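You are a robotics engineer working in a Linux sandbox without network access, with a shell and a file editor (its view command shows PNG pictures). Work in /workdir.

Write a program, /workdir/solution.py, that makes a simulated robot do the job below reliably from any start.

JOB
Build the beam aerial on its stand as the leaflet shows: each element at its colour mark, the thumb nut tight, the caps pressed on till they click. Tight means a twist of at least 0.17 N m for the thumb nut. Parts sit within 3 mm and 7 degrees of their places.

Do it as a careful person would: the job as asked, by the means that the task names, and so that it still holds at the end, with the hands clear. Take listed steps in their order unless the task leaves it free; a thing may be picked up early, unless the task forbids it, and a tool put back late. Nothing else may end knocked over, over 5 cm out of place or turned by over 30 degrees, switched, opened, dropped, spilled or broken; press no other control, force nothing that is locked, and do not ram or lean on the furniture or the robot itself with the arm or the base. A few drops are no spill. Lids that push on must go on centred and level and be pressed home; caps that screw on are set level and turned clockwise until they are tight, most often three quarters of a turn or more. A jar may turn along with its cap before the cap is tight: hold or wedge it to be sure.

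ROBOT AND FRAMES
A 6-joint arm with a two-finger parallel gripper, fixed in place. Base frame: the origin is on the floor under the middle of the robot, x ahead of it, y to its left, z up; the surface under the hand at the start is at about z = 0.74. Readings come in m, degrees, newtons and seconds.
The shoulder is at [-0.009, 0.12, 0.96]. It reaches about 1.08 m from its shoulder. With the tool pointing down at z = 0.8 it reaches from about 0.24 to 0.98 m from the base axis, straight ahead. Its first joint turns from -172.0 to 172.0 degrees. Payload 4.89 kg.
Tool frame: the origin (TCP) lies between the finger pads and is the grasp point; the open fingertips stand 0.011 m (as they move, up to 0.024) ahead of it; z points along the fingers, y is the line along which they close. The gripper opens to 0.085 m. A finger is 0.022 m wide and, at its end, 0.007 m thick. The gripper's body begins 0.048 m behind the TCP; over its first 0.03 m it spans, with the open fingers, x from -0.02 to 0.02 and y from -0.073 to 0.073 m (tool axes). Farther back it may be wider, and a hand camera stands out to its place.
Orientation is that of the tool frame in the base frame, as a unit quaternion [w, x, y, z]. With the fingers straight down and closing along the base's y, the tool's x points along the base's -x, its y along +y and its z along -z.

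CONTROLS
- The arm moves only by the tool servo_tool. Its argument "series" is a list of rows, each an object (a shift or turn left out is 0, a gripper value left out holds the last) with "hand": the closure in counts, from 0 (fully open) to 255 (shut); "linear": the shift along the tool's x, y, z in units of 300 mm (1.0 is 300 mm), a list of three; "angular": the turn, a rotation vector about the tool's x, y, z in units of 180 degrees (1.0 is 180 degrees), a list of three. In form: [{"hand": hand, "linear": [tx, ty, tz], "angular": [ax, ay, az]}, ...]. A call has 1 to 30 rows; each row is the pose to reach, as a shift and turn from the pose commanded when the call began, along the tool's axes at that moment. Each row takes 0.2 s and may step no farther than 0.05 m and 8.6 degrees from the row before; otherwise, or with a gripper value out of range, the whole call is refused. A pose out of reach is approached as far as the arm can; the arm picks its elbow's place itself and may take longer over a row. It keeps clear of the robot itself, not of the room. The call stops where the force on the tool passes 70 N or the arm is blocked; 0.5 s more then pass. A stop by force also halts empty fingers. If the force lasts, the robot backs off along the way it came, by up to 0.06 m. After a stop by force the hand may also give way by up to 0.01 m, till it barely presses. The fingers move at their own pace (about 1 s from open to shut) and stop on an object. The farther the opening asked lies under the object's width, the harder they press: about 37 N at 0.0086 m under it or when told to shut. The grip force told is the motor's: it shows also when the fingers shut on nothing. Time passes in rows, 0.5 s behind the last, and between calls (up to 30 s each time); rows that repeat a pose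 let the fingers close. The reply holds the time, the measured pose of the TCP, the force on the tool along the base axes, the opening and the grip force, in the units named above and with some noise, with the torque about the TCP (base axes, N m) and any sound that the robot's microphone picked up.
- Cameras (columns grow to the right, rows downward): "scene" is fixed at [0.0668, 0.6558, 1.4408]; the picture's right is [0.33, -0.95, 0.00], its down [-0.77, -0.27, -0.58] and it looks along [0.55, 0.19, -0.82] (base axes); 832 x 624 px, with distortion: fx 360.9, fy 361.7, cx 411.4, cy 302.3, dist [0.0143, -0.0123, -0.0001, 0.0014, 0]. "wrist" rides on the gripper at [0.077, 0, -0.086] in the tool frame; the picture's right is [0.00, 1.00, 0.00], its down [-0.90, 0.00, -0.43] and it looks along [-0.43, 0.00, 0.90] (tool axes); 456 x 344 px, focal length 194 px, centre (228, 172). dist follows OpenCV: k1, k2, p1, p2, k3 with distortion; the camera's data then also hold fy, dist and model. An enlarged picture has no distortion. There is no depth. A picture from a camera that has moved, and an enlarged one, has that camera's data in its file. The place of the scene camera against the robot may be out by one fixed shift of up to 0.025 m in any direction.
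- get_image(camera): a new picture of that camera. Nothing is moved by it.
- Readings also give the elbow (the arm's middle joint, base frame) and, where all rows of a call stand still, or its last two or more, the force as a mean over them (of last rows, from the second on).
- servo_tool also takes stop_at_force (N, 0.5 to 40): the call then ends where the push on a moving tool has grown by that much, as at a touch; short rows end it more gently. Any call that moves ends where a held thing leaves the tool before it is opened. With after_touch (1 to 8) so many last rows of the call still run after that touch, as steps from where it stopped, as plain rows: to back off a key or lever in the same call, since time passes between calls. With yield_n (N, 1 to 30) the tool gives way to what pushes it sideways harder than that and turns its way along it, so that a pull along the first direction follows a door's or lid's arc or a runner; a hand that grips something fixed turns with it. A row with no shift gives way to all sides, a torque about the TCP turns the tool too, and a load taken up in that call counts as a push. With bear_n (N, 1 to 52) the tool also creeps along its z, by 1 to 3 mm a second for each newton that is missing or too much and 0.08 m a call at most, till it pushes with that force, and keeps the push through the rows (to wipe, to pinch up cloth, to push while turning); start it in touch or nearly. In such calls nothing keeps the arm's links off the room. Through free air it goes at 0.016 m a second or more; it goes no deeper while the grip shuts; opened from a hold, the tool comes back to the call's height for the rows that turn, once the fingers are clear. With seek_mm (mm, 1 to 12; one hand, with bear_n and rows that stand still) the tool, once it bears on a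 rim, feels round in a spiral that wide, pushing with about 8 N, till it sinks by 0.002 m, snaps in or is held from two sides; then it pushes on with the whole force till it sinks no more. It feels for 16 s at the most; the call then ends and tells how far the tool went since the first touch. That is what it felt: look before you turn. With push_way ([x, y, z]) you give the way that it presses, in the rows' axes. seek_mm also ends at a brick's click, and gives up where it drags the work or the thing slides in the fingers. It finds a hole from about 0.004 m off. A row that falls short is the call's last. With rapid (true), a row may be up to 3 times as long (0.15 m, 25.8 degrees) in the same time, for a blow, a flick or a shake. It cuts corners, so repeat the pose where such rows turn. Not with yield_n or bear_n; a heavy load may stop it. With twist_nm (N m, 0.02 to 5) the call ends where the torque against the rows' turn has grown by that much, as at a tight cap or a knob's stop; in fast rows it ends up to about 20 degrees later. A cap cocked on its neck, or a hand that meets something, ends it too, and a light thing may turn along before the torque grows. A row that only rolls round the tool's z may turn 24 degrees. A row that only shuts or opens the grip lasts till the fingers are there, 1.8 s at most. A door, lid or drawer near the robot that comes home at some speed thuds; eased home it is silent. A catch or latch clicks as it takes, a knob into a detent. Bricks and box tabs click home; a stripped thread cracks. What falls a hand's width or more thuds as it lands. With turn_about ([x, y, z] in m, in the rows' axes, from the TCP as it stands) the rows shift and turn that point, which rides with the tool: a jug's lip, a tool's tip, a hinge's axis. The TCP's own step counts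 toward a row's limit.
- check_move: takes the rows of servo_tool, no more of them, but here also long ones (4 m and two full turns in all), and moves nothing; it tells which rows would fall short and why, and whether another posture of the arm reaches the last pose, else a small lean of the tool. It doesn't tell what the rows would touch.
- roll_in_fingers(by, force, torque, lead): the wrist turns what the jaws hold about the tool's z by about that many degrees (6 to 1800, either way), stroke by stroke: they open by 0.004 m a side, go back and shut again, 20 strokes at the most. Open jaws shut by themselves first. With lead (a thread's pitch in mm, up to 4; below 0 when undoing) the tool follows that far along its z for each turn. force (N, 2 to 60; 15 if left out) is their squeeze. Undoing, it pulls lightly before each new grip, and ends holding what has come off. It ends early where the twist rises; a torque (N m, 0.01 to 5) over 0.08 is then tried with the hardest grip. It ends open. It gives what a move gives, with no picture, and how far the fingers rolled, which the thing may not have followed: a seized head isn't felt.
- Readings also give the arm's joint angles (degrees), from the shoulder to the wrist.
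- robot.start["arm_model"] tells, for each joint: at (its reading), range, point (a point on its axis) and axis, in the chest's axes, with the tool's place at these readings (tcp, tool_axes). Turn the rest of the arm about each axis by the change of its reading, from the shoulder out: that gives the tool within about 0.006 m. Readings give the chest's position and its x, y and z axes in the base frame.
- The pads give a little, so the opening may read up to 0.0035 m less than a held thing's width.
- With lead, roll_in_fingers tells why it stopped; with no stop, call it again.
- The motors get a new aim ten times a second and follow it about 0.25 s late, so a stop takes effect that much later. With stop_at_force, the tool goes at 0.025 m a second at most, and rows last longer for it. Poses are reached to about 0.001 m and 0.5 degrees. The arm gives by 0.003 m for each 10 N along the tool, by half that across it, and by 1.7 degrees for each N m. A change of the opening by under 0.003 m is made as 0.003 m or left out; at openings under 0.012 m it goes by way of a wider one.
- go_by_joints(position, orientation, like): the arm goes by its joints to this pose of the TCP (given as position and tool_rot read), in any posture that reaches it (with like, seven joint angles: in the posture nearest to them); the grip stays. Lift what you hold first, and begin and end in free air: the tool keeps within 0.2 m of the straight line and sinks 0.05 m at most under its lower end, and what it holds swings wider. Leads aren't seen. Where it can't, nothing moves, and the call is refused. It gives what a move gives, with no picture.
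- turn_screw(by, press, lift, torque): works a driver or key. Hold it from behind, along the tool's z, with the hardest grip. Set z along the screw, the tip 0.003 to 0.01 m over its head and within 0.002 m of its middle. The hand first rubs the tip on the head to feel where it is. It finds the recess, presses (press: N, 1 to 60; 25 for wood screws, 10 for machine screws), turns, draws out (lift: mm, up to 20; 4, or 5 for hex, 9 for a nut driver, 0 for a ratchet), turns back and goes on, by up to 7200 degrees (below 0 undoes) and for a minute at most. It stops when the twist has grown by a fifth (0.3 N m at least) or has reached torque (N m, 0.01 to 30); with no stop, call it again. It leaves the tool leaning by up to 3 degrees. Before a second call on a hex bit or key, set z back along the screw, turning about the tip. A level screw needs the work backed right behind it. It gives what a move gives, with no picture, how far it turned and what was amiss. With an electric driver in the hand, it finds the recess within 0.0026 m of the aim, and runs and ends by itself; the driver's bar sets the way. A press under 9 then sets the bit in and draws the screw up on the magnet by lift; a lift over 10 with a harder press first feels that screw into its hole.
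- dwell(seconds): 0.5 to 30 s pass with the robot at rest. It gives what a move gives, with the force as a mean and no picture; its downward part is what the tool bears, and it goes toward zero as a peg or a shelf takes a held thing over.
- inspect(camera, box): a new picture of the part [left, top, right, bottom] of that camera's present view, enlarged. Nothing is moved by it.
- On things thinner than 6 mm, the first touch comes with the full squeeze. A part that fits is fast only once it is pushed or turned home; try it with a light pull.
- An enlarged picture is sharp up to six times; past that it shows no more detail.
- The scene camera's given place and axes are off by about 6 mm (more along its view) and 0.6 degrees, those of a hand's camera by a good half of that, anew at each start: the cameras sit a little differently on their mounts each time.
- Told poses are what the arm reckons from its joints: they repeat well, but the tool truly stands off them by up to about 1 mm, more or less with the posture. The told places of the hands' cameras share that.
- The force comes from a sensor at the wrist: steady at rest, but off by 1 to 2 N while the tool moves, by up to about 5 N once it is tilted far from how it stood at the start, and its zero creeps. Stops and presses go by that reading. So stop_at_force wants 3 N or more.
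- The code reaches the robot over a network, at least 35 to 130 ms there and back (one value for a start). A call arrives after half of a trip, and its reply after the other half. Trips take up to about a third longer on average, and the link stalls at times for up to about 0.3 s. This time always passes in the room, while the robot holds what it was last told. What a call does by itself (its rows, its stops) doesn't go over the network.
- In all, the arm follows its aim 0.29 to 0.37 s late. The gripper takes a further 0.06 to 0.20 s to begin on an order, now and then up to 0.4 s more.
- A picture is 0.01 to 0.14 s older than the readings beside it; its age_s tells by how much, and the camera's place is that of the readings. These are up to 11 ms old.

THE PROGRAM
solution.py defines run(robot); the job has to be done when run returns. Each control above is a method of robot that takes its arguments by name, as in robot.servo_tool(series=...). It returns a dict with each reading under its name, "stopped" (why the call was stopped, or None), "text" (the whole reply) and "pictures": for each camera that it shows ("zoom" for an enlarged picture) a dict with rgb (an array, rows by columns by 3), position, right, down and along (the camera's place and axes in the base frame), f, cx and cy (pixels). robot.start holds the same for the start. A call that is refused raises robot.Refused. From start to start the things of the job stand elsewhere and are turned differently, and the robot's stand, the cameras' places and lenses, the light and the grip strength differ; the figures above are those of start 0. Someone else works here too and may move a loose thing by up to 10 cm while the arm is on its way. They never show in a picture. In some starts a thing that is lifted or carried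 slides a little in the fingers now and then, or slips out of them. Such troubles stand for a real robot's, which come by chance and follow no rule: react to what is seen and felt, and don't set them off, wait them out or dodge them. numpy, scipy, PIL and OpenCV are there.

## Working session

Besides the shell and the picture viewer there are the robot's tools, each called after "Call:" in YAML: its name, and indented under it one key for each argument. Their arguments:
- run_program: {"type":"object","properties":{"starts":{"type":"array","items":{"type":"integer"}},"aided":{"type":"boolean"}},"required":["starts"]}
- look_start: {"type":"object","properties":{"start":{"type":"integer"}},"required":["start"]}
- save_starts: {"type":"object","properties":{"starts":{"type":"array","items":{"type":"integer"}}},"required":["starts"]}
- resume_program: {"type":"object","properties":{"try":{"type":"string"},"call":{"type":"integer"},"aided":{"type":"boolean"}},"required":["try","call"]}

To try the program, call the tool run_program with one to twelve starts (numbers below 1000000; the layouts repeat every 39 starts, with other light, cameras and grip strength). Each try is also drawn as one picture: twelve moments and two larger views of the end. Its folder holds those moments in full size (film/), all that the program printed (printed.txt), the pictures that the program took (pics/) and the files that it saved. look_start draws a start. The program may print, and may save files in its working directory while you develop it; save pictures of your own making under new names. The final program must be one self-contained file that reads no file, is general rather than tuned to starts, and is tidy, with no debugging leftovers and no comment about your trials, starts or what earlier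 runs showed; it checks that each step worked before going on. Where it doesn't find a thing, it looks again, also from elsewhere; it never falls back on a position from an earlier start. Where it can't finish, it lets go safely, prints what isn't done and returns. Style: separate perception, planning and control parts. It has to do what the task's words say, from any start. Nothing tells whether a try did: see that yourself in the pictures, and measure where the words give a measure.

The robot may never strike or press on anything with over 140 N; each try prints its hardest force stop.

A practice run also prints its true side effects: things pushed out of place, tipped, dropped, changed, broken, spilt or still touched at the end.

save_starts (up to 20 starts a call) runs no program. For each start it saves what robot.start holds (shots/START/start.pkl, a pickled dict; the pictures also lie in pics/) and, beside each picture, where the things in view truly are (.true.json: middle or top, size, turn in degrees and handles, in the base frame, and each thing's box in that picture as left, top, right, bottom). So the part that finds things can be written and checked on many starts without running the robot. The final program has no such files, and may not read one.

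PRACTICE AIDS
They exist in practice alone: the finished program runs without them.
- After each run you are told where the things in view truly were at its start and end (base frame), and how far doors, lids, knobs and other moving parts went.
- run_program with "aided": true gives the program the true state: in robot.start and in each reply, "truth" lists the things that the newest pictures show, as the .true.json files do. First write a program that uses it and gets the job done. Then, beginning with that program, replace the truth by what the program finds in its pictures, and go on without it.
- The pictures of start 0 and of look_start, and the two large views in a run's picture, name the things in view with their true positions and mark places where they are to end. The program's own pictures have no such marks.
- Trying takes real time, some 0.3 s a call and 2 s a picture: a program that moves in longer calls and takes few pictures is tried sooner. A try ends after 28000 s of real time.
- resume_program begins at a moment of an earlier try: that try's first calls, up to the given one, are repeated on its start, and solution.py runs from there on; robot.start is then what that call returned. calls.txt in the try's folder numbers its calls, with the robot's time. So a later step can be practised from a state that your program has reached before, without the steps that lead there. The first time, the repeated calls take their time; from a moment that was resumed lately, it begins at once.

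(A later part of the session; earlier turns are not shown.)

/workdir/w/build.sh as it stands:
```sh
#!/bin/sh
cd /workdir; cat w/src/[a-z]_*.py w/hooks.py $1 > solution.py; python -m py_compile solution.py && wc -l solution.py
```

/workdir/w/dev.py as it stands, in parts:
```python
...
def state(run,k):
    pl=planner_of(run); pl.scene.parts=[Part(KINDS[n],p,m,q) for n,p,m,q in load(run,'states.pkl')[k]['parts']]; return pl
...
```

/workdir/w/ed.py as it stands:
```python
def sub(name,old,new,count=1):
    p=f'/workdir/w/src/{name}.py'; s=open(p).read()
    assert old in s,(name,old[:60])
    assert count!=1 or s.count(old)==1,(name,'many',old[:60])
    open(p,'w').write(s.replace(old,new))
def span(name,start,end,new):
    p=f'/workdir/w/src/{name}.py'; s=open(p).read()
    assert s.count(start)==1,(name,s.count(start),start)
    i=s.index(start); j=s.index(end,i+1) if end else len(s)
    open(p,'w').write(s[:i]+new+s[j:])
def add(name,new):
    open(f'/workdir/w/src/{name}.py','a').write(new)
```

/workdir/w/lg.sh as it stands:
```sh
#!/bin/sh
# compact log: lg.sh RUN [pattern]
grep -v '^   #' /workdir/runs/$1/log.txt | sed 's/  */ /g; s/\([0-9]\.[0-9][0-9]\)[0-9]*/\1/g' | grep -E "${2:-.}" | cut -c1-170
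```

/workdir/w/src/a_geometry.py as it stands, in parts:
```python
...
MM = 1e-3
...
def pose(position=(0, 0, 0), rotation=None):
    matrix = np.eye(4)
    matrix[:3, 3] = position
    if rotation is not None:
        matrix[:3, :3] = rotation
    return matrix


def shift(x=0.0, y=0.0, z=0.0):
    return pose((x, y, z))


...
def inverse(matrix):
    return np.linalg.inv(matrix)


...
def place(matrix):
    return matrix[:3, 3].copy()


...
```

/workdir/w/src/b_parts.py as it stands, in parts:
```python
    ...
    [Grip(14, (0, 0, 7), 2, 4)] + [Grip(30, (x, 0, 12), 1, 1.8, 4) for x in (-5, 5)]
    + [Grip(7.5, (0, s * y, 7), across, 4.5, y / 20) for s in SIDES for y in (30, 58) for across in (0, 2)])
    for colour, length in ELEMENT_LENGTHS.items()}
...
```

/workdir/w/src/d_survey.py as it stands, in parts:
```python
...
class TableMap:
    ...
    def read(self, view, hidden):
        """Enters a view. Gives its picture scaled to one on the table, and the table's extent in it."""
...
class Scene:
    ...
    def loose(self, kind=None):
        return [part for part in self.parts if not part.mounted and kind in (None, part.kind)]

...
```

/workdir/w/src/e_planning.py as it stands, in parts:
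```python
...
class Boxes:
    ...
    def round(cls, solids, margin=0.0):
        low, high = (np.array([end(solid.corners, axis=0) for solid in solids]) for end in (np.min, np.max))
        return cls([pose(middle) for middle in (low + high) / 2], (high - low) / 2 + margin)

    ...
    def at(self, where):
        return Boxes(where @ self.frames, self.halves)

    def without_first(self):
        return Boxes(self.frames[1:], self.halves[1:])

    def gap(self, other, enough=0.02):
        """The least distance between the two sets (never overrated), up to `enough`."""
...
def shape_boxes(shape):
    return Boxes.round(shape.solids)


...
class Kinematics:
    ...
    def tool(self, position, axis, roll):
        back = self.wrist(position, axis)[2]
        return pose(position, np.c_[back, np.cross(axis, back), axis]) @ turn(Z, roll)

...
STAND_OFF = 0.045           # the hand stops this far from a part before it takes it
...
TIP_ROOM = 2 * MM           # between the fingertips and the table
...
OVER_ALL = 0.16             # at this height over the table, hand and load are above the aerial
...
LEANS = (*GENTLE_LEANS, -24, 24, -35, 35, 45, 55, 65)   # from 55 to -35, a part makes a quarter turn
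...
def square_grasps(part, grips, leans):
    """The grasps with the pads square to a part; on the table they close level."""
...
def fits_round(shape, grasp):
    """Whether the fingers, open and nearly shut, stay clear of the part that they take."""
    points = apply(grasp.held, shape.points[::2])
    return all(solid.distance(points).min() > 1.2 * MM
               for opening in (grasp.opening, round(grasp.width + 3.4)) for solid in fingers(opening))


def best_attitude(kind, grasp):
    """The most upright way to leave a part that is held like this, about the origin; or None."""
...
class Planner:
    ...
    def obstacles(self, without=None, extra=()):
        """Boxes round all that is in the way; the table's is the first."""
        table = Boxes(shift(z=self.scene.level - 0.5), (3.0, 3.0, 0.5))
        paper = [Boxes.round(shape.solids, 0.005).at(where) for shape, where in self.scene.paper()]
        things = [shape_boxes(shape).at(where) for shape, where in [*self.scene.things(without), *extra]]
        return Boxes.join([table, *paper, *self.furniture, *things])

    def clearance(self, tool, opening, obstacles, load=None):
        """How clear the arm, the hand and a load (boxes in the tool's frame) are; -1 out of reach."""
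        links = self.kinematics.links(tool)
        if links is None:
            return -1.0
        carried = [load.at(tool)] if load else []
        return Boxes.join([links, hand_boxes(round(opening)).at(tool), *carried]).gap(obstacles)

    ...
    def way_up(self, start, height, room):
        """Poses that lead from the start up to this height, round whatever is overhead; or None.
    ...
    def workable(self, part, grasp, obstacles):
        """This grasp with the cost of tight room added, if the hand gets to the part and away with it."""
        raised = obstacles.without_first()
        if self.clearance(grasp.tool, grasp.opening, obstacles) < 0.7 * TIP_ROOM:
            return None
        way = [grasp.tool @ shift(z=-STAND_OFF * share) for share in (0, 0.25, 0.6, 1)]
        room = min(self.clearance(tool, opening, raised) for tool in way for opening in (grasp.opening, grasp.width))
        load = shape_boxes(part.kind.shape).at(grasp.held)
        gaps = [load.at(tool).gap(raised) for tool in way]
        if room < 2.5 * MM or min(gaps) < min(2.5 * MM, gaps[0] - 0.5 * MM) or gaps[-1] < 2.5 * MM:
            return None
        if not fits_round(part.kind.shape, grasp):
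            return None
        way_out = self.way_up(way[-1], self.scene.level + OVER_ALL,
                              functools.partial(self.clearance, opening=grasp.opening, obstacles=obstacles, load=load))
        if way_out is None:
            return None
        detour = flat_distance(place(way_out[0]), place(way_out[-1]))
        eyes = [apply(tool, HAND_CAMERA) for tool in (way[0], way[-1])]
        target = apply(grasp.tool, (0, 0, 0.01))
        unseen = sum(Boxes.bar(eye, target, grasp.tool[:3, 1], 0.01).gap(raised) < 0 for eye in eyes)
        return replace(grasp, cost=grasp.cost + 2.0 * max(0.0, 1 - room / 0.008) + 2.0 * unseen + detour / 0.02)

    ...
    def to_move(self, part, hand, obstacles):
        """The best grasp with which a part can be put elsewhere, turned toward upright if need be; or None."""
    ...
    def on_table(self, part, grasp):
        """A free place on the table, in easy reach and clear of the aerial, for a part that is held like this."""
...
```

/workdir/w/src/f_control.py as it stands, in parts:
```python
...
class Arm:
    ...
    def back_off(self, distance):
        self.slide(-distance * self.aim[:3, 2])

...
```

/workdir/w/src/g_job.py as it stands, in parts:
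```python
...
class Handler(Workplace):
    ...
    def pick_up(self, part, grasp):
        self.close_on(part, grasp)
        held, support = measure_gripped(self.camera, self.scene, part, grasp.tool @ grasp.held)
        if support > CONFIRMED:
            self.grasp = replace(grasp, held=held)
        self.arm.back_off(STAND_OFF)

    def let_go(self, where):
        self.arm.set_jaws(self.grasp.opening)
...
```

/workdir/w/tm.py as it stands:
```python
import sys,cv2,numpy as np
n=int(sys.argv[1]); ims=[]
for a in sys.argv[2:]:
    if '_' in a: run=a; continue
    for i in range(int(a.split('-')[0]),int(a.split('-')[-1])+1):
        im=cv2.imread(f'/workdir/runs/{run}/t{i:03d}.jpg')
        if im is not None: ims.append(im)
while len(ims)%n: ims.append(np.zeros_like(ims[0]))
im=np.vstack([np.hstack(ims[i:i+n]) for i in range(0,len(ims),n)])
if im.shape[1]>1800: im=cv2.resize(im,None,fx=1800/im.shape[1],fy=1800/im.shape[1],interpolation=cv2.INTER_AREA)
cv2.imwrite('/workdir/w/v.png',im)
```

```bash
cd /workdir && cat > w/e1.py <<'E'
exec(open('/workdir/w/ed.py').read())
span('e_planning','''        load = shape_boxes(part.kind.shape).at(grasp.held)
        gaps =''','''        if way_out is None:''','''        if room < 2.5 * MM or not fits_round(part.kind.shape, grasp):
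            return None
        load = shape_boxes(part.kind.shape).at(grasp.held)
        gaps = [load.at(tool).gap(raised) for tool in way]
        if not part.perched and (min(gaps) < min(2.5 * MM, gaps[0] - 0.5 * MM) or gaps[-1] < 2.5 * MM):
            return None
        way_out = self.way_up(way[0] if part.perched else way[-1], self.scene.level + OVER_ALL,
                              functools.partial(self.clearance, opening=grasp.opening, obstacles=obstacles, load=load))
''')
sub('g_job','''            self.grasp = replace(grasp, held=held)
        self.arm.back_off(STAND_OFF)
''','''            self.grasp = replace(grasp, held=held)
        if not part.perched:        # else the path leads it out from among what it lay on
            self.arm.back_off(STAND_OFF)
''')
sub('b_parts','for y in (30, 58) for','for y in (30, 47, 62) for')
E
python w/e1.py; cat > w/t27.py <<'E'
exec(open('/workdir/w/dev.py').read())
import collections
for run,k,name in (('020_start25',12,'green'),('020_start26',5,'gold')):
    pl=state(run,k); print(load(run,'states.pkl')[k]['words'])
    part=[p for p in pl.scene.loose() if name in p.kind.name][0]
    obs=pl.obstacles(part); raised=obs.without_first()
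    t=time.time(); g=pl.to_move(part,pl.kinematics.tool(place(pl.scene.stand)+0.3*Z,-Z,0),obs); print(time.time()-t)
    if g:
        print(g.cost,g.width,g.tool[:3,2],place(inverse(g.held)),g.rights)
        t=time.time(); p=pl.on_table(part,g); print(p,time.time()-t)
        path=pl.path(g.tool,shift(z=p.drop+.02)@p.pose@inverse(g.held),g.width,obs,shape_boxes(part.kind.shape).at(g.held))
        print(path and [np.round((place(q)-place(g.tool))/MM) for q in path[:10]])
    why=collections.Counter()
    for g in square_grasps(part,part.kind.grips+part.kind.other_grips,LEANS):
        att=best_attitude(part.kind,g)
        if pl.clearance(g.tool,g.opening,obs)<0.7*TIP_ROOM: r='table/hit'
        else:
            way=[g.tool@shift(z=-STAND_OFF*s) for s in (0,.25,.6,1)]
            room=min(pl.clearance(t,o,raised) for t in way for o in (g.opening,g.width))
            r='room' if room<2.5*MM else 'fit' if not fits_round(part.kind.shape,g) else 'ok' if pl.workable(part,g,obs) else 'wayout'
        why[g.width,r,att is not None]+=1
    print(why)
E
python w/t27.py
```

```text
GIVE UP the green element lies where the hand can't get at it
0.44592714309692383
17.29377434459347 7.5 [ 0.1939 -0.5993 -0.7767] [-0.     -0.0749  0.0219] True
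Placing(pose=array([[ 0.5   ,  0.866 ,  0.    ,  0.3518],
       [-0.866 ,  0.5   ,  0.    ,  0.6694],
       [ 0.    ,  0.    ,  1.    ,  0.7388],
       [ 0.    ,  0.    ,  0.    ,  1.    ]]), drop=np.float64(0.004014169417874183), cost=1.035521256762492) 0.1412370204925537
[array([-10.,   0.,  10.]), array([-10.,   0.,  20.]), array([-10.,   0.,  30.]), array([-26., -24.,  30.]), array([-42., -47.,  30.]), array([-59., -71.,  30.]), array([-75., -94.,  30.]), array([ -91., -118.,   30.]), array([-107., -141.,   30.]), array([-124., -165.,   30.])]
Counter({(7.5, 'table/hit', False): 962, (7.5, 'table/hit', True): 338, (14, 'table/hit', False): 159, (14, 'table/hit', True): 69, (7.5, 'ok', True): 24, (7.5, 'ok', False): 24, (7.5, 'room', False): 12})
GIVE UP the gold element lies where the hand can't get at it
0.5776872634887695
17.475888650998662 7.5 [ 0.5953 -0.1431 -0.7906] [-0.      0.073   0.0233] True
Placing(pose=array([[-1.    , -0.    ,  0.    ,  0.8919],
       [ 0.    , -1.    ,  0.    ,  0.2303],
       [ 0.    ,  0.    ,  1.    ,  0.7391],
       [ 0.    ,  0.    ,  0.    ,  1.    ]]), drop=np.float64(0.003737628793037783), cost=0.47281936793043255) 0.5136480331420898
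[array([10., 10., 10.]), array([10., 10., 20.]), array([10., 10., 30.]), array([32., -3., 30.]), array([ 55., -18.,  30.]), array([ 76., -33.,  30.]), array([ 98., -48.,  29.]), array([118., -65.,  29.]), array([139., -82.,  29.]), array([ 158., -100.,   29.])]
Counter({(7.5, 'table/hit', False): 961, (7.5, 'table/hit', True): 342, (14, 'table/hit', False): 153, (14, 'table/hit', True): 73, (7.5, 'ok', False): 35, (7.5, 'room', False): 12, (7.5, 'ok', True): 11, (7.5, 'fit', False): 6, (14, 'room', False): 2, (7.5, 'room', True): 1})
```

```bash
cd /workdir && sh w/build.sh
```

```text
2239 solution.py
```

Call:
run_program:
  starts: [40,42,43,44,45,47,48,49]
  aided: true

```text
start 40: the program ran to its end; ended at 1047 s after 482 calls; force stops 0; side effects: none; picture: runs/021_start40/film.png
truly, at the start (base frame, m): aerial boom middle [0.702, -0.142, 0.764], turned -132.0 degrees; element saddle middle [0.859, -0.243, 0.75], turned -146.0 degrees; red element middle [0.964, 0.006, 0.747], turned -139.0 degrees; element saddle middle [0.543, -0.703, 0.75], turned -3.0 degrees; gold element middle [1.029, 0.105, 0.747], turned -138.0 degrees; element saddle middle [0.316, -0.437, 0.75], turned 100.0 degrees; green element middle [0.919, -0.085, 0.747], turned -130.0 degrees; element saddle middle [0.547, -0.21, 0.75], turned -38.0 degrees; blue element middle [1.027, 0.009, 0.747], turned -126.0 degrees; element saddle middle [0.492, -0.323, 0.75], turned 172.0 degrees; purple element middle [0.914, -0.008, 0.747], turned -134.0 degrees; thumb nut middle [0.527, -0.166, 0.747], turned -70.0 degrees; keeper cap middle [0.704, -0.37, 0.748], turned 21.0 degrees; keeper cap middle [0.638, -0.398, 0.748], turned -51.0 degrees; keeper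 cap middle [0.561, -0.388, 0.748], turned -168.0 degrees; keeper cap middle [0.554, -0.524, 0.748], turned -96.0 degrees
truly, at the end (base frame, m): aerial boom middle [0.737, -0.204, 0.828], turned -135.0 degrees; element saddle middle [0.839, -0.103, 0.826], turned -135.0 degrees; red element middle [0.839, -0.103, 0.835], turned -135.0 degrees; element saddle middle [0.637, -0.304, 0.826], turned 44.0 degrees; gold element middle [0.793, -0.149, 0.835], turned -135.0 degrees; element saddle middle [0.699, -0.242, 0.826], turned -135.0 degrees; green element middle [0.762, -0.179, 0.835], turned -135.0 degrees; element saddle middle [0.793, -0.148, 0.826], turned -135.0 degrees; blue element middle [0.698, -0.242, 0.835], turned -136.0 degrees; element saddle middle [0.762, -0.179, 0.826], turned -135.0 degrees; purple element middle [0.637, -0.304, 0.835], turned -136.0 degrees; thumb nut middle [0.732, -0.209, 0.831], turned -108.0 degrees; keeper cap middle [0.698, -0.242, 0.851], turned -16.0 degrees; keeper cap middle [0.839, -0.103, 0.851], turned -109.0 degrees; keeper cap middle [0.793, -0.149, 0.851], turned -108.0 degrees; keeper cap middle [0.636, -0.304, 0.851], turned -111.0 degrees
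The aerial is built.

start 42: the program ran to its end; ended at 1215 s after 589 calls; force stops 0; side effects: none; picture: runs/021_start42/film.png
truly, at the start (base frame, m): aerial boom middle [0.575, 0.509, 0.764], turned 16.0 degrees; element saddle middle [0.587, 0.34, 0.75], turned 89.0 degrees; red element middle [0.38, 0.86, 0.747], turned -51.0 degrees; element saddle middle [0.721, 0.4, 0.75], turned 54.0 degrees; gold element middle [0.186, 0.834, 0.747], turned 127.0 degrees; element saddle middle [0.732, 0.297, 0.75], turned -140.0 degrees; green element middle [0.448, 0.706, 0.747], turned 148.0 degrees; element saddle middle [0.875, 0.316, 0.75], turned 151.0 degrees; blue element middle [0.269, 0.841, 0.747], turned -45.0 degrees; element saddle middle [0.784, 0.495, 0.75], turned -164.0 degrees; purple element middle [0.396, 0.77, 0.747], turned -56.0 degrees; thumb nut middle [0.677, 0.374, 0.747], turned 140.0 degrees; keeper cap middle [0.871, 0.493, 0.748], turned -90.0 degrees; keeper cap middle [0.657, 0.421, 0.748], turned 108.0 degrees; keeper cap middle [0.858, 0.443, 0.748], turned 149.0 degrees; keeper cap middle [0.897, 0.211, 0.748], turned 11.0 degrees
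truly, at the end (base frame, m): aerial boom middle [0.557, 0.596, 0.828], turned -45.0 degrees; element saddle middle [0.533, 0.62, 0.826], turned -45.0 degrees; red element middle [0.456, 0.697, 0.835], turned -45.0 degrees; element saddle middle [0.502, 0.651, 0.826], turned -45.0 degrees; gold element middle [0.503, 0.651, 0.835], turned 135.0 degrees; element saddle middle [0.596, 0.557, 0.826], turned -45.0 degrees; green element middle [0.533, 0.621, 0.835], turned 135.0 degrees; element saddle middle [0.658, 0.496, 0.826], turned 135.0 degrees; blue element middle [0.596, 0.558, 0.835], turned -45.0 degrees; element saddle middle [0.456, 0.697, 0.826], turned -45.0 degrees; purple element middle [0.658, 0.496, 0.835], turned -45.0 degrees; thumb nut middle [0.562, 0.59, 0.831], turned -168.0 degrees; keeper cap middle [0.502, 0.651, 0.851], turned -90.0 degrees; keeper cap middle [0.456, 0.697, 0.851], turned 47.0 degrees; keeper cap middle [0.596, 0.557, 0.851], turned 132.0 degrees; keeper cap middle [0.658, 0.496, 0.851], turned 11.0 degrees
red element on pin 1: the fingers didn't get round the red element; trying again
red element on pin 1: the part slipped out of the fingers; trying again
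red element on pin 1: the part slipped out of the fingers; trying again
red element on pin 1: the part slipped out of the fingers; trying again
red element on pin 1: the part slipped out of the fingers; trying again
red element on pin 1: the part slipped out of the fingers; trying again
red element on pin 1: the part slipped out of the fingers; trying again
red element on pin 1: the part slipped out of the fingers; trying again
The aerial is built.

start 43: the program ran to its end; ended at 1024 s after 426 calls; force stops 0; side effects: none; picture: runs/021_start43/film.png
truly, at the start (base frame, m): aerial boom middle [0.232, 0.489, 0.764], turned 125.0 degrees; element saddle middle [0.532, 0.332, 0.75], turned -57.0 degrees; red element middle [0.25, 0.675, 0.747], turned -49.0 degrees; element saddle middle [0.641, 0.291, 0.75], turned -48.0 degrees; gold element middle [0.133, 0.892, 0.747], turned 106.0 degrees; element saddle middle [0.54, 0.18, 0.75], turned -173.0 degrees; green element middle [0.326, 0.657, 0.747], turned 144.0 degrees; element saddle middle [0.49, 0.59, 0.75], turned 72.0 degrees; blue element middle [0.145, 0.732, 0.747], turned 123.0 degrees; element saddle middle [0.76, 0.13, 0.75], turned -47.0 degrees; purple element middle [0.228, 0.734, 0.747], turned -42.0 degrees; thumb nut middle [0.457, 0.263, 0.747], turned 22.0 degrees; keeper cap middle [0.64, 0.445, 0.748], turned 144.0 degrees; keeper cap middle [0.619, 0.37, 0.748], turned -36.0 degrees; keeper cap middle [0.692, 0.439, 0.748], turned -123.0 degrees; keeper cap middle [0.754, 0.5, 0.748], turned -178.0 degrees
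truly, at the end (base frame, m): aerial boom middle [0.416, 0.525, 0.828], turned -45.0 degrees; element saddle middle [0.361, 0.58, 0.826], turned -45.0 degrees; red element middle [0.121, 0.79, 0.747], turned 120.0 degrees; element saddle middle [0.391, 0.549, 0.826], turned 135.0 degrees; gold element middle [0.133, 0.892, 0.747], turned 106.0 degrees; element saddle middle [0.456, 0.485, 0.826], turned 135.0 degrees; green element middle [0.325, 0.657, 0.747], turned 144.0 degrees; element saddle middle [0.315, 0.626, 0.826], turned 135.0 degrees; blue element middle [0.145, 0.732, 0.747], turned 123.0 degrees; element saddle middle [0.517, 0.424, 0.826], turned -46.0 degrees; purple element middle [0.228, 0.734, 0.747], turned -42.0 degrees; thumb nut middle [0.421, 0.52, 0.831], turned 81.0 degrees; keeper cap middle [0.64, 0.445, 0.748], turned 144.0 degrees; keeper cap middle [0.619, 0.37, 0.748], turned -36.0 degrees; keeper cap middle [0.692, 0.439, 0.748], turned -123.0 degrees; keeper cap middle [0.754, 0.5, 0.748], turned -178.0 degrees
boom: the red element isn't where it was; trying again
red element on pin 1: the part slipped out of the fingers; trying again
red element on pin 1: the part slipped out of the fingers; trying again
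red element on pin 1: the part slipped out of the fingers; trying again
red element on pin 1: the part slipped out of the fingers; trying again
red element on pin 1: the part slipped out of the fingers; trying again
red element on pin 1: the part slipped out of the fingers; trying again
red element on pin 1: the part slipped out of the fingers; trying again
red element on pin 1: the part slipped out of the fingers; trying again
red element on pin 1: the part slipped out of the fingers; trying again
red element on pin 1: the part slipped out of the fingers; trying again
red element on pin 1: the part slipped out of the fingers; trying again
red element on pin 1: the part slipped out of the fingers; trying again
Stopping: the red element on pin 1 took too many tries.
Not done: red element on pin 1, gold element on pin 2, green element on pin 3, blue element on pin 4, purple element on pin 5, cap on pin 1, cap on pin 2, cap on pin 3, cap on pin 4, cap on pin 5

start 44: the program ran to its end; ended at 1170 s after 522 calls; force stops 0; side effects: none; picture: runs/021_start44/film.png
truly, at the start (base frame, m): aerial boom middle [0.291, 0.521, 0.764], turned -59.0 degrees; element saddle middle [0.792, 0.236, 0.75], turned 55.0 degrees; red element middle [0.235, 0.782, 0.747], turned -38.0 degrees; element saddle middle [0.544, 0.507, 0.75], turned -91.0 degrees; gold element middle [0.114, 0.883, 0.747], turned -143.0 degrees; element saddle middle [0.471, 0.321, 0.75], turned -171.0 degrees; green element middle [0.328, 0.744, 0.747], turned -38.0 degrees; element saddle middle [0.709, 0.17, 0.75], turned -3.0 degrees; blue element middle [0.168, 0.774, 0.747], turned -45.0 degrees; element saddle middle [0.665, 0.339, 0.75], turned -158.0 degrees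; purple element middle [0.36, 0.682, 0.747], turned -34.0 degrees; thumb nut middle [0.526, 0.354, 0.747], turned -13.0 degrees; keeper cap middle [0.678, 0.425, 0.748], turned 67.0 degrees; keeper cap middle [0.813, 0.427, 0.748], turned -61.0 degrees; keeper cap middle [0.856, 0.496, 0.748], turned 42.0 degrees; keeper cap middle [0.75, 0.285, 0.748], turned 113.0 degrees
truly, at the end (base frame, m): aerial boom middle [0.452, 0.56, 0.828], turned -45.0 degrees; element saddle middle [0.491, 0.52, 0.826], turned 135.0 degrees; red element middle [0.35, 0.661, 0.835], turned -45.0 degrees; element saddle middle [0.351, 0.661, 0.826], turned 135.0 degrees; gold element middle [0.397, 0.615, 0.835], turned 135.0 degrees; element saddle middle [0.397, 0.615, 0.826], turned -45.0 degrees; green element middle [0.427, 0.585, 0.835], turned -45.0 degrees; element saddle middle [0.552, 0.459, 0.826], turned -45.0 degrees; blue element middle [0.491, 0.521, 0.835], turned -45.0 degrees; element saddle middle [0.427, 0.585, 0.826], turned -45.0 degrees; purple element middle [0.552, 0.46, 0.835], turned -45.0 degrees; thumb nut middle [0.456, 0.555, 0.831], turned -124.0 degrees; keeper cap middle [0.351, 0.661, 0.851], turned 82.0 degrees; keeper cap middle [0.427, 0.585, 0.851], turned -55.0 degrees; keeper cap middle [0.552, 0.459, 0.851], turned 15.0 degrees; keeper cap middle [0.491, 0.521, 0.851], turned 113.0 degrees
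saddle on pin 4: the part slipped out of the fingers; trying again
The aerial is built.

start 45: the program ran to its end; ended at 1134 s after 555 calls; force stops 0; side effects: none; picture: runs/021_start45/film.png
truly, at the start (base frame, m): aerial boom middle [0.451, 0.55, 0.764], turned -77.0 degrees; element saddle middle [0.607, 0.677, 0.75], turned -86.0 degrees; red element middle [0.387, 0.856, 0.747], turned -49.0 degrees; element saddle middle [0.829, 0.284, 0.75], turned 1.0 degrees; gold element middle [0.222, 0.943, 0.747], turned -69.0 degrees; element saddle middle [0.583, 0.358, 0.75], turned 63.0 degrees; green element middle [0.5, 0.781, 0.747], turned -8.0 degrees; element saddle middle [0.685, 0.664, 0.75], turned 99.0 degrees; blue element middle [0.31, 0.899, 0.747], turned -41.0 degrees; element saddle middle [0.708, 0.342, 0.75], turned -135.0 degrees; purple element middle [0.388, 0.783, 0.747], turned -47.0 degrees; thumb nut middle [0.742, 0.458, 0.747], turned -151.0 degrees; keeper cap middle [0.689, 0.498, 0.748], turned -178.0 degrees; keeper cap middle [0.781, 0.419, 0.748], turned -45.0 degrees; keeper cap middle [0.795, 0.503, 0.748], turned 41.0 degrees; keeper cap middle [0.841, 0.438, 0.748], turned 126.0 degrees
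truly, at the end (base frame, m): aerial boom middle [0.557, 0.596, 0.828], turned -45.0 degrees; element saddle middle [0.457, 0.697, 0.826], turned -45.0 degrees; red element middle [0.457, 0.697, 0.835], turned -45.0 degrees; element saddle middle [0.656, 0.495, 0.826], turned -45.0 degrees; gold element middle [0.502, 0.651, 0.835], turned -46.0 degrees; element saddle middle [0.532, 0.621, 0.826], turned -45.0 degrees; green element middle [0.532, 0.621, 0.835], turned -45.0 degrees; element saddle middle [0.502, 0.651, 0.826], turned 134.0 degrees; blue element middle [0.595, 0.557, 0.835], turned -45.0 degrees; element saddle middle [0.595, 0.557, 0.826], turned -45.0 degrees; purple element middle [0.656, 0.495, 0.835], turned -45.0 degrees; thumb nut middle [0.562, 0.59, 0.831], turned 90.0 degrees; keeper cap middle [0.657, 0.495, 0.851], turned 101.0 degrees; keeper cap middle [0.502, 0.651, 0.851], turned -45.0 degrees; keeper cap middle [0.456, 0.697, 0.851], turned 41.0 degrees; keeper cap middle [0.596, 0.557, 0.851], turned 113.0 degrees
The aerial is built.

start 47: the program ran to its end; ended at 1047 s after 497 calls; force stops 0; side effects: none; picture: runs/021_start47/film.png
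truly, at the start (base frame, m): aerial boom middle [0.403, 0.372, 0.764], turned 129.0 degrees; element saddle middle [0.581, 0.34, 0.75], turned -43.0 degrees; red element middle [0.264, 0.697, 0.747], turned -39.0 degrees; element saddle middle [0.588, 0.251, 0.75], turned -9.0 degrees; gold element middle [0.238, 0.873, 0.747], turned 0.0 degrees; element saddle middle [0.757, 0.14, 0.75], turned 143.0 degrees; green element middle [0.388, 0.587, 0.747], turned -16.0 degrees; element saddle middle [0.64, 0.159, 0.75], turned 135.0 degrees; blue element middle [0.137, 0.749, 0.747], turned -101.0 degrees; element saddle middle [0.787, 0.012, 0.75], turned -34.0 degrees; purple element middle [0.323, 0.666, 0.747], turned -65.0 degrees; thumb nut middle [0.461, 0.216, 0.747], turned 33.0 degrees; keeper cap middle [0.813, 0.372, 0.748], turned -178.0 degrees; keeper cap middle [0.656, 0.24, 0.748], turned 26.0 degrees; keeper cap middle [0.703, 0.256, 0.748], turned 88.0 degrees; keeper cap middle [0.896, 0.413, 0.748], turned 140.0 degrees
truly, at the end (base frame, m): aerial boom middle [0.487, 0.454, 0.828], turned -45.0 degrees; element saddle middle [0.432, 0.509, 0.826], turned -45.0 degrees; red element middle [0.386, 0.556, 0.835], turned -45.0 degrees; element saddle middle [0.386, 0.556, 0.826], turned -45.0 degrees; gold element middle [0.432, 0.509, 0.835], turned -45.0 degrees; element saddle middle [0.526, 0.414, 0.826], turned 134.0 degrees; green element middle [0.463, 0.479, 0.835], turned -45.0 degrees; element saddle middle [0.462, 0.478, 0.826], turned 135.0 degrees; blue element middle [0.525, 0.414, 0.835], turned -46.0 degrees; element saddle middle [0.587, 0.352, 0.826], turned -45.0 degrees; purple element middle [0.587, 0.353, 0.835],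 turned -45.0 degrees; thumb nut middle [0.491, 0.449, 0.831], turned 76.0 degrees; keeper cap middle [0.462, 0.479, 0.851], turned -179.0 degrees; keeper cap middle [0.386, 0.555, 0.851], turned 27.0 degrees; keeper cap middle [0.432, 0.509, 0.851], turned 89.0 degrees; keeper cap middle [0.587, 0.353, 0.851], turned 125.0 degrees
The aerial is built.

start 48: the program ran to its end; ended at 1091 s after 502 calls; force stops 0; side effects: none; picture: runs/021_start48/film.png
truly, at the start (base frame, m): aerial boom middle [0.249, 0.469, 0.764], turned -44.0 degrees; element saddle middle [0.459, 0.616, 0.75], turned -70.0 degrees; red element middle [0.129, 0.82, 0.747], turned -41.0 degrees; element saddle middle [0.28, 0.542, 0.75], turned 76.0 degrees; gold element middle [0.082, 0.919, 0.747], turned 136.0 degrees; element saddle middle [0.742, 0.4, 0.75], turned -105.0 degrees; green element middle [0.285, 0.738, 0.747], turned -58.0 degrees; element saddle middle [0.512, 0.465, 0.75], turned -44.0 degrees; blue element middle [0.087, 0.868, 0.747], turned -49.0 degrees; element saddle middle [0.523, 0.172, 0.75], turned -103.0 degrees; purple element middle [0.143, 0.738, 0.747], turned -51.0 degrees; thumb nut middle [0.414, 0.504, 0.747], turned -20.0 degrees; keeper cap middle [0.398, 0.427, 0.748], turned -112.0 degrees; keeper cap middle [0.646, 0.481, 0.748], turned 73.0 degrees; keeper cap middle [0.578, 0.508, 0.748], turned 117.0 degrees; keeper cap middle [0.517, 0.384, 0.748], turned -114.0 degrees
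truly, at the end (base frame, m): aerial boom middle [0.345, 0.595, 0.828], turned -45.0 degrees; element saddle middle [0.289, 0.651, 0.826], turned -44.0 degrees; red element middle [0.244, 0.696, 0.835], turned -45.0 degrees; element saddle middle [0.244, 0.696, 0.826], turned 135.0 degrees; gold element middle [0.289, 0.651, 0.835], turned 136.0 degrees; element saddle middle [0.384, 0.557, 0.826], turned -45.0 degrees; green element middle [0.321, 0.62, 0.835], turned -45.0 degrees; element saddle middle [0.32, 0.62, 0.826], turned -45.0 degrees; blue element middle [0.384, 0.556, 0.835], turned -45.0 degrees; element saddle middle [0.446, 0.495, 0.826], turned -45.0 degrees; purple element middle [0.445, 0.494, 0.835], turned -45.0 degrees; thumb nut middle [0.35, 0.591, 0.831], turned -115.0 degrees; keeper cap middle [0.446, 0.495, 0.851], turned -94.0 degrees; keeper cap middle [0.384, 0.557, 0.851], turned 53.0 degrees; keeper cap middle [0.244, 0.696, 0.851], turned 132.0 degrees; keeper cap middle [0.29, 0.651, 0.851], turned -117.0 degrees
boom: the part slipped out of the fingers; trying again
The aerial is built.

start 49: the program ran to its end; ended at 1162 s after 529 calls; force stops 0; side effects: none; picture: runs/021_start49/film.png
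truly, at the start (base frame, m): aerial boom middle [0.374, 0.486, 0.764], turned -48.0 degrees; element saddle middle [0.621, 0.312, 0.75], turned -131.0 degrees; red element middle [0.234, 0.766, 0.747], turned -43.0 degrees; element saddle middle [0.805, 0.216, 0.75], turned -44.0 degrees; gold element middle [0.194, 0.949, 0.747], turned -59.0 degrees; element saddle middle [0.895, 0.33, 0.75], turned 28.0 degrees; green element middle [0.37, 0.662, 0.747], turned -24.0 degrees; element saddle middle [0.521, 0.475, 0.75], turned 69.0 degrees; blue element middle [0.116, 0.74, 0.747], turned -40.0 degrees; element saddle middle [0.557, 0.57, 0.75], turned -143.0 degrees; purple element middle [0.312, 0.736, 0.747], turned -50.0 degrees; thumb nut middle [0.512, 0.293, 0.747], turned -40.0 degrees; keeper cap middle [0.627, 0.503, 0.748], turned -70.0 degrees; keeper cap middle [0.633, 0.444, 0.748], turned 145.0 degrees; keeper cap middle [0.767, 0.492, 0.748], turned 66.0 degrees; keeper cap middle [0.661, 0.352, 0.748], turned 28.0 degrees
truly, at the end (base frame, m): aerial boom middle [0.451, 0.561, 0.828], turned -45.0 degrees; element saddle middle [0.395, 0.616, 0.826], turned -45.0 degrees; red element middle [0.35, 0.662, 0.835], turned -45.0 degrees; element saddle middle [0.49, 0.522, 0.826], turned 136.0 degrees; gold element middle [0.395, 0.616, 0.835], turned -45.0 degrees; element saddle middle [0.552, 0.46, 0.826], turned -45.0 degrees; green element middle [0.426, 0.586, 0.835], turned -45.0 degrees; element saddle middle [0.426, 0.585, 0.826], turned 135.0 degrees; blue element middle [0.49, 0.522, 0.835], turned -44.0 degrees; element saddle middle [0.35, 0.662, 0.826], turned -45.0 degrees; purple element middle [0.552, 0.46, 0.835], turned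 -45.0 degrees; thumb nut middle [0.456, 0.555, 0.831], turned -167.0 degrees; keeper cap middle [0.552, 0.46, 0.851], turned 139.0 degrees; keeper cap middle [0.35, 0.661, 0.851], turned 69.0 degrees; keeper cap middle [0.49, 0.522, 0.851], turned 23.0 degrees; keeper cap middle [0.396, 0.616, 0.851], turned 12.0 degrees
cap on pin 3: the fingers didn't get round the cap; trying again
The aerial is built.
```

```bash
cd /workdir; grep -l -i "leant" runs/021*/log.txt; tail -qn1 runs/021*/log.txt; grep -n "SETBACK red" runs/021_start43/log.txt | head -3; awk '/grasp red/{f=1} f{print}' runs/021_start43/log.txt | sed 's/  */ /g' | cut -c1-260 | sed -n '1,14p'; n=$(grep -n "SETBACK red" runs/021_start43/log.txt | head -1 | cut -d: -f1); sed -n "$((n-14)),$((n+22))p" runs/021_start43/log.txt | sed 's/  */ /g' | cut -c1-280
```

```text
real 704s cpu 117s calls 483
real 778s cpu 130s calls 590
real 685s cpu 149s calls 427
real 805s cpu 153s calls 523
real 760s cpu 134s calls 556
real 709s cpu 118s calls 498
real 735s cpu 134s calls 503
real 756s cpu 134s calls 530
144:SETBACK red element on pin 1 the part slipped out of the fingers <s1>
156:SETBACK red element on pin 1 the part slipped out of the fingers <s2>
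168:SETBACK red element on pin 1 the part slipped out of the fingers <s3>
grasp red element 14 1.522 False False [-0. 0. -1.] 22.160
look red element [ 4.2736 -11.6493 0.0029] 0 0.107 <t028>
SETBACK boom the red element isn't where it was <s0>
 #73 t=139.4 servo_tool 3 {} h=1 p=[0.2136, 0.6077, 0.9801] f=[-0.2, 0.5, 0.1] tq=[-0.04, -0.02, -0.01] op=0.0852 g=0.1 
recognise red element [0.3105 0.6889 0.7399] 1 0.880 <t029>
scan <t030>
 #76 t=145.3 servo_tool 3 {} h=164 p=[0.2136, 0.6077, 0.9801] f=[-0.3, 0.0, 0.4] tq=[0.03, -0.02, -0.01] op=0.0304 g=0.1 
grasp boom 20 2.215 True False [ 0. 0. -1.] -69.760
look boom [-0.1561 -0.5129 0.0562] 1 0.883 <t031>
 #80 t=158.3 servo_tool 13 {'stop_at_force': 6} h= p=[0.2329, 0.4895, 0.7722] f=[-0.3, -0.4, 0.3] tq=[0.08, -0.03, 0.0] op=0.0304 g=0.0 
 #81 t=160.1 servo_tool 3 {} h=255 p=[0.2323, 0.4887, 0.7723] f=[-0.2, 0.1, 0.5] tq=[0.06, -0.05, 0.0] op=0.0201 g=32.8 
gripped boom [-0.066 -0.2344 -0.0242] -0.090 0.899 <t032>
carried boom [0.1078 0.0033 0.0539] [0. 0.2225 0.0054] 0.890 <t033>
seat [-0.2019 0.1068 -0.1146] -0.034 0.979 <t034>
 #243 t=646.0 servo_tool 13 {'stop_at_force': 6} h= p=[0.3006, 0.6984, 0.7717] f=[-0.6, -0.4, -0.3] tq=[0.05, -0.12, 0.05] op=0.0411 g=0.0 
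 #244 t=648.0 servo_tool 3 {} h=255 p=[0.3006, 0.6984, 0.7719] f=[-0.9, -0.6, 0.7] tq=[0.12, -0.15, 0.07] op=0.0299 g=33.5 
gripped red element [-0.1101 1.1442 -0.0433] -0.106 0.961 <t069>
put down red element [0.1207 0.7898 0.7399] 1.000 0.000 [-0.2034 0.3522 -0.9135]
 #250 t=664.4 servo_tool 11 {'stop_at_force': 5} h= p=[0.128, 0.778, 0.7723] f=[1.0, 0.1, 3.1] tq=[-0.07, 0.15, 0.08] op=0.0299 g=32.7 
 #251 t=666.3 servo_tool 3 {} h=133 p=[0.1279, 0.7781, 0.7704] f=[1.4, 0.7, -0.2] tq=[-0.05, 0.18, 0.09] op=0.0411 g=0.0 
look red element [ 0.1207 0.1767 -0.0149] 0 0.923 <t070>
 #254 t=671.0 servo_tool 3 {} h=200 p=[0.1367, 0.7623, 0.8114] f=[1.5, 0.3, 0.1] tq=[-0.04, 0.2, 0.05] op=0.018 g=0.1 
grasp green element 7.500 8.159 False False [-0.1204 -0.1695 -0.9781] 2.132
look green element [ 0.7239 -0.5689 0.001 ] 1 0.946 <t071>
 #260 t=686.2 servo_tool 13 {'stop_at_force': 6} h= p=[0.3559, 0.6977, 0.7677] f=[0.2, 0.0, 0.0] tq=[-0.01, 0.03, -0.02] op=0.018 g=0.1 
 #261 t=688.0 servo_tool 3 {} h=255 p=[0.3561, 0.698, 0.7687] f=[0.4, -0.3, 2.6] tq=[0.0, 0.1, -0.04] op=0.008 g=32.9 
gripped green element [-0.3346 -0.0187 -0.0799] 0.950 0.841 <t072>
 #263 t=689.6 servo_tool 5 {} h= p=[0.3608, 0.7051, 0.8112] f=[1.1, -0.2, 0.3] tq=[0.02, 0.13, -0.04] op=0.0 g=24.4 stopped in row 4: the held thing left the tool; the commanded pose is now the measured one
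SETBACK red element on pin 1 the part slipped out of the fingers <s1>
 #265 t=694.9 servo_tool 3 {} h=1 p=[0.3184, 0.6409, 0.9796] f=[-0.2, -0.3, 0.2] tq=[0.04, -0.05, -0.02] op=0.0848 g=0.0 
scan <t073>
recognise green element [0.326 0.6566 0.7399] 1 0.840 <t074>
scan <t075>
 #270 t=704.7 servo_tool 3 {} h=200 p=[0.4687, 0.5918, 1.12] f=[-0.3, -0.2, -0.2] tq=[0.03, -0.06, -0.02] op=0.0184 g=0.1 
grasp green element 7.500 7.827 False False [-0.1212 -0.1689 -0.9781] 2.308
look green element [ 0.1992 -0.4164 0.0068] 1 0.984 <t076>
 #274 t=715.1 servo_tool 13 {'stop_at_force': 6} h= p=[0.356, 0.6982, 0.7676] f=[0.2, 0.3, 0.2] tq=[-0.03, 0.01, -0.02] op=0.0184 g=0.1 
 #275 t=716.9 servo_tool 3 {} h=255 p=[0.356, 0.6985, 0.7681] f=[0.5, -0.2, 2.3] tq=[0.04, 0.05, -0.04] op=0.008 g=32.7 
gripped green element [-0.3805 0.0129 -0.0911] 0.677 0.829 <t077>
 #277 t=718.5 servo_tool 5 {} h= p=[0.3608, 0.7056, 0.8104] f=[-0.1, 0.0, 0.3] tq=[0.0, 0.0, -0.02] op=0.0 g=26.3 stopped in row 4: the held thing left the tool; the commanded pose is now the measured one
SETBACK red element on pin 1 the part slipped out of the fingers <s2>
 #279 t=724.0 servo_tool 3 {} h=1 p=[0.3181, 0.6414, 0.9796] f=[0.3, -0.3, 0.1] tq=[0.04, 0.04, -0.02] op=0.0848 g=0.0 
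scan <t078>
recognise green element [0.3262 0.657 0.7399] 1 0.850 <t079>
scan <t080>
 #284 t=734.2 servo_tool 3 {} h=200 p=[0.4696, 0.5925, 1.1198] f=[0.0, -0.5, 0.1] tq=[0.07, -0.02, -0.02] op=0.0189 g=0.0 
grasp green element 7.500 7.885 False False [-0.1191 -0.1704 -0.9781] 1.687
look green element [ 0.0463 -0.6202 0.0086] 1 0.975 <t081>
 #288 t=744.7 servo_tool 13 {'stop_at_force': 6} h= p=[0.3556, 0.6983, 0.7678] f=[0.1, -0.4, 0.2] tq=[0.07, 0.0, -0.02] op=0.0189 g=0.0 
 #289 t=746.4 servo_tool 3 {} h=255 p=[0.3557, 0.6985, 0.7685] f=[0.5, -0.4, 2.1] tq=[0.05, 0.04, -0.03] op=0.008 g=33.0 
gripped green element [-0.5688 0.2292 -0.1332] -1.124 0.786 <t082>
```

```bash
cd /workdir && n=$(grep -n "SETBACK red" runs/021_start43/log.txt | head -1 | cut -d: -f1); sed -n "$((n-22)),$((n-13))p" runs/021_start43/log.txt | sed 's/  */ /g' | cut -c1-200; echo; sh w/lg.sh 021_start42 "grasp (red|gold|green|blue|purple)|put down|SETB|look (red|gold|green|blue|purple)" | head -70
```

```text
seat [-0.7379 0.156 -0.1491] 0.004 0.949 <t066>
 #231 t=619.5 servo_tool 22 {'stop_at_force': 6} h= p=[0.5165, 0.4241, 0.8422] f=[0.6, 0.4, 1.6] tq=[-0.03, 0.04, -0.01] op=0.0308 g=32.6 stopped in row 22: the force on the tool changed by as much as
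down saddle on pin 5 0.000 [ 0.1413 0.0996 -0.195 ] [0.6 0.4 1.6]
 #232 t=621.1 servo_tool 3 {} h=130 p=[0.5166, 0.4241, 0.8421] f=[-0.2, 0.0, 0.6] tq=[0.0, -0.03, 0.0] op=0.0411 g=0.1 
on pin saddle [-0.0619 0.1107 0.1087] 0.293 0.870 <t067>
 #235 t=626.7 servo_tool 3 {} h=133 p=[0.5165, 0.4241, 0.887] f=[-0.2, -0.1, 0.0] tq=[0.05, -0.04, -0.03] op=0.0417 g=0.0 
grasp red element 30 9.889 False False [ 0.2677 -0.3062 -0.9135] -61.641
look red element [ 0.1126 -0.5493 0.0033] 1 0.947 <t068>
 #243 t=646.0 servo_tool 13 {'stop_at_force': 6} h= p=[0.3006, 0.6984, 0.7717] f=[-0.6, -0.4, -0.3] tq=[0.05, -0.12, 0.05] op=0.0411 g=0.0 
 #244 t=648.0 servo_tool 3 {} h=255 p=[0.3006, 0.6984, 0.7719] f=[-0.9, -0.6, 0.7] tq=[0.12, -0.15, 0.07] op=0.0299 g=33.5 

grasp green element 14 0.96 False False [-0. 0. -1.] -6.88
look green element [ 0.87 0.14 -0.00] 1 0.88 <t032>
put down green element [0.80 0.23 0.74 ] 1.00 0.00 [ 0. 0. -1.]
look green element [ 0.77 0.17 -0.00] 1 0.89 <t034>
grasp purple element 14 1.52 False False [-0. 0. -1.] 23.25
look purple element [0.81 0.04 0.00] 1 0.92 <t035>
put down purple element [0.32 0.71 0.74 ] 1.00 0.00 [ 0. 0. -1.]
look purple element [0.22 0.07 0.00] 1 0.93 <t037>
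grasp red element 7.50 3.02 False False [-0. 0. -1.] 22.44
look red element [ 1.14 -0.63 0.00 ] 1 0.96 <t075>
SETBACK red element on pin 1 the fingers didn't get round the red element <s0>
grasp red element 7.50 8.01 False False [ 0.16 0.12 -0.97] 23.78
look red element [-0.34 -0.35 0.00] 1 0.75 <t078>
SETBACK red element on pin 1 the part slipped out of the fingers <s1>
grasp red element 7.50 8.01 False False [ 0.16 0.12 -0.97] 23.58
look red element [-0.00 -0.42 0.01] 1 0.76 <t082>
SETBACK red element on pin 1 the part slipped out of the fingers <s2>
grasp red element 7.50 7.51 False False [ 0.16 0.13 -0.97] 23.00
look red element [-0.42 -0.39 0.00 ] 1 0.76 <t086>
SETBACK red element on pin 1 the part slipped out of the fingers <s3>
grasp red element 7.50 7.51 False False [ 0.16 0.13 -0.97] 22.16
look red element [ 0.24 -0.14 0.00 ] 1 0.82 <t090>
SETBACK red element on pin 1 the part slipped out of the fingers <s4>
grasp red element 7.50 7.51 False False [ 0.15 0.13 -0.97] 21.74
look red element [-0.08 -0.07 0.01] 1 0.77 <t094>
SETBACK red element on pin 1 the part slipped out of the fingers <s5>
grasp red element 7.50 7.51 False False [ 0.15 0.13 -0.97] 20.99
look red element [-0.31 -0.09 0.01] 1 0.76 <t098>
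SETBACK red element on pin 1 the part slipped out of the fingers <s6>
grasp red element 7.50 7.50 False False [ 0.15 0.14 -0.97] 18.28
look red element [-0.19 -0.34 0.00] 1 0.74 <t102>
SETBACK red element on pin 1 the part slipped out of the fingers <s7>
grasp red element 14 6.62 False False [ 0.26 0.30 -0.91] 11.03
look red element [-0.20 -0.39 0.00 ] 1 0.84 <t106>
put down red element [0.29 0.77 0.74 ] 1.00 0.00 [ 0.26 0.31 -0.91]
look red element [0.37 0.30 0.00] 1 0.75 <t108>
grasp red element 14 2.86 True False [-0. 0. -1.] 13.64
look red element [ 0.11 0.06 -0.00] 1 0.96 <t109>
grasp gold element 14 2.27 True False [-0. 0. -1.] 35.56
look gold element [1.16 0.17 0.01] 1 0.97 <t114>
grasp green element 14 3.15 True False [-0. 0. -1.] -82.43
look green element [-0.33 -0.19 -0.00] 1 0.90 <t119>
grasp blue element 14 1.48 True False [ 0. -0. -1.] 22.37
look blue element [ 1.04 0.18 -0.00] 1 0.93 <t124>
grasp purple element 14 1.85 True False [-0. 0. -1.] 9.17
look purple element [0.17 0.28 0.00] 1 0.95 <t129>
```

```bash
cd /workdir && python w/tm.py 3 021_start43 29 30 68 69 70 72 && echo ok
```

```text
ok
```

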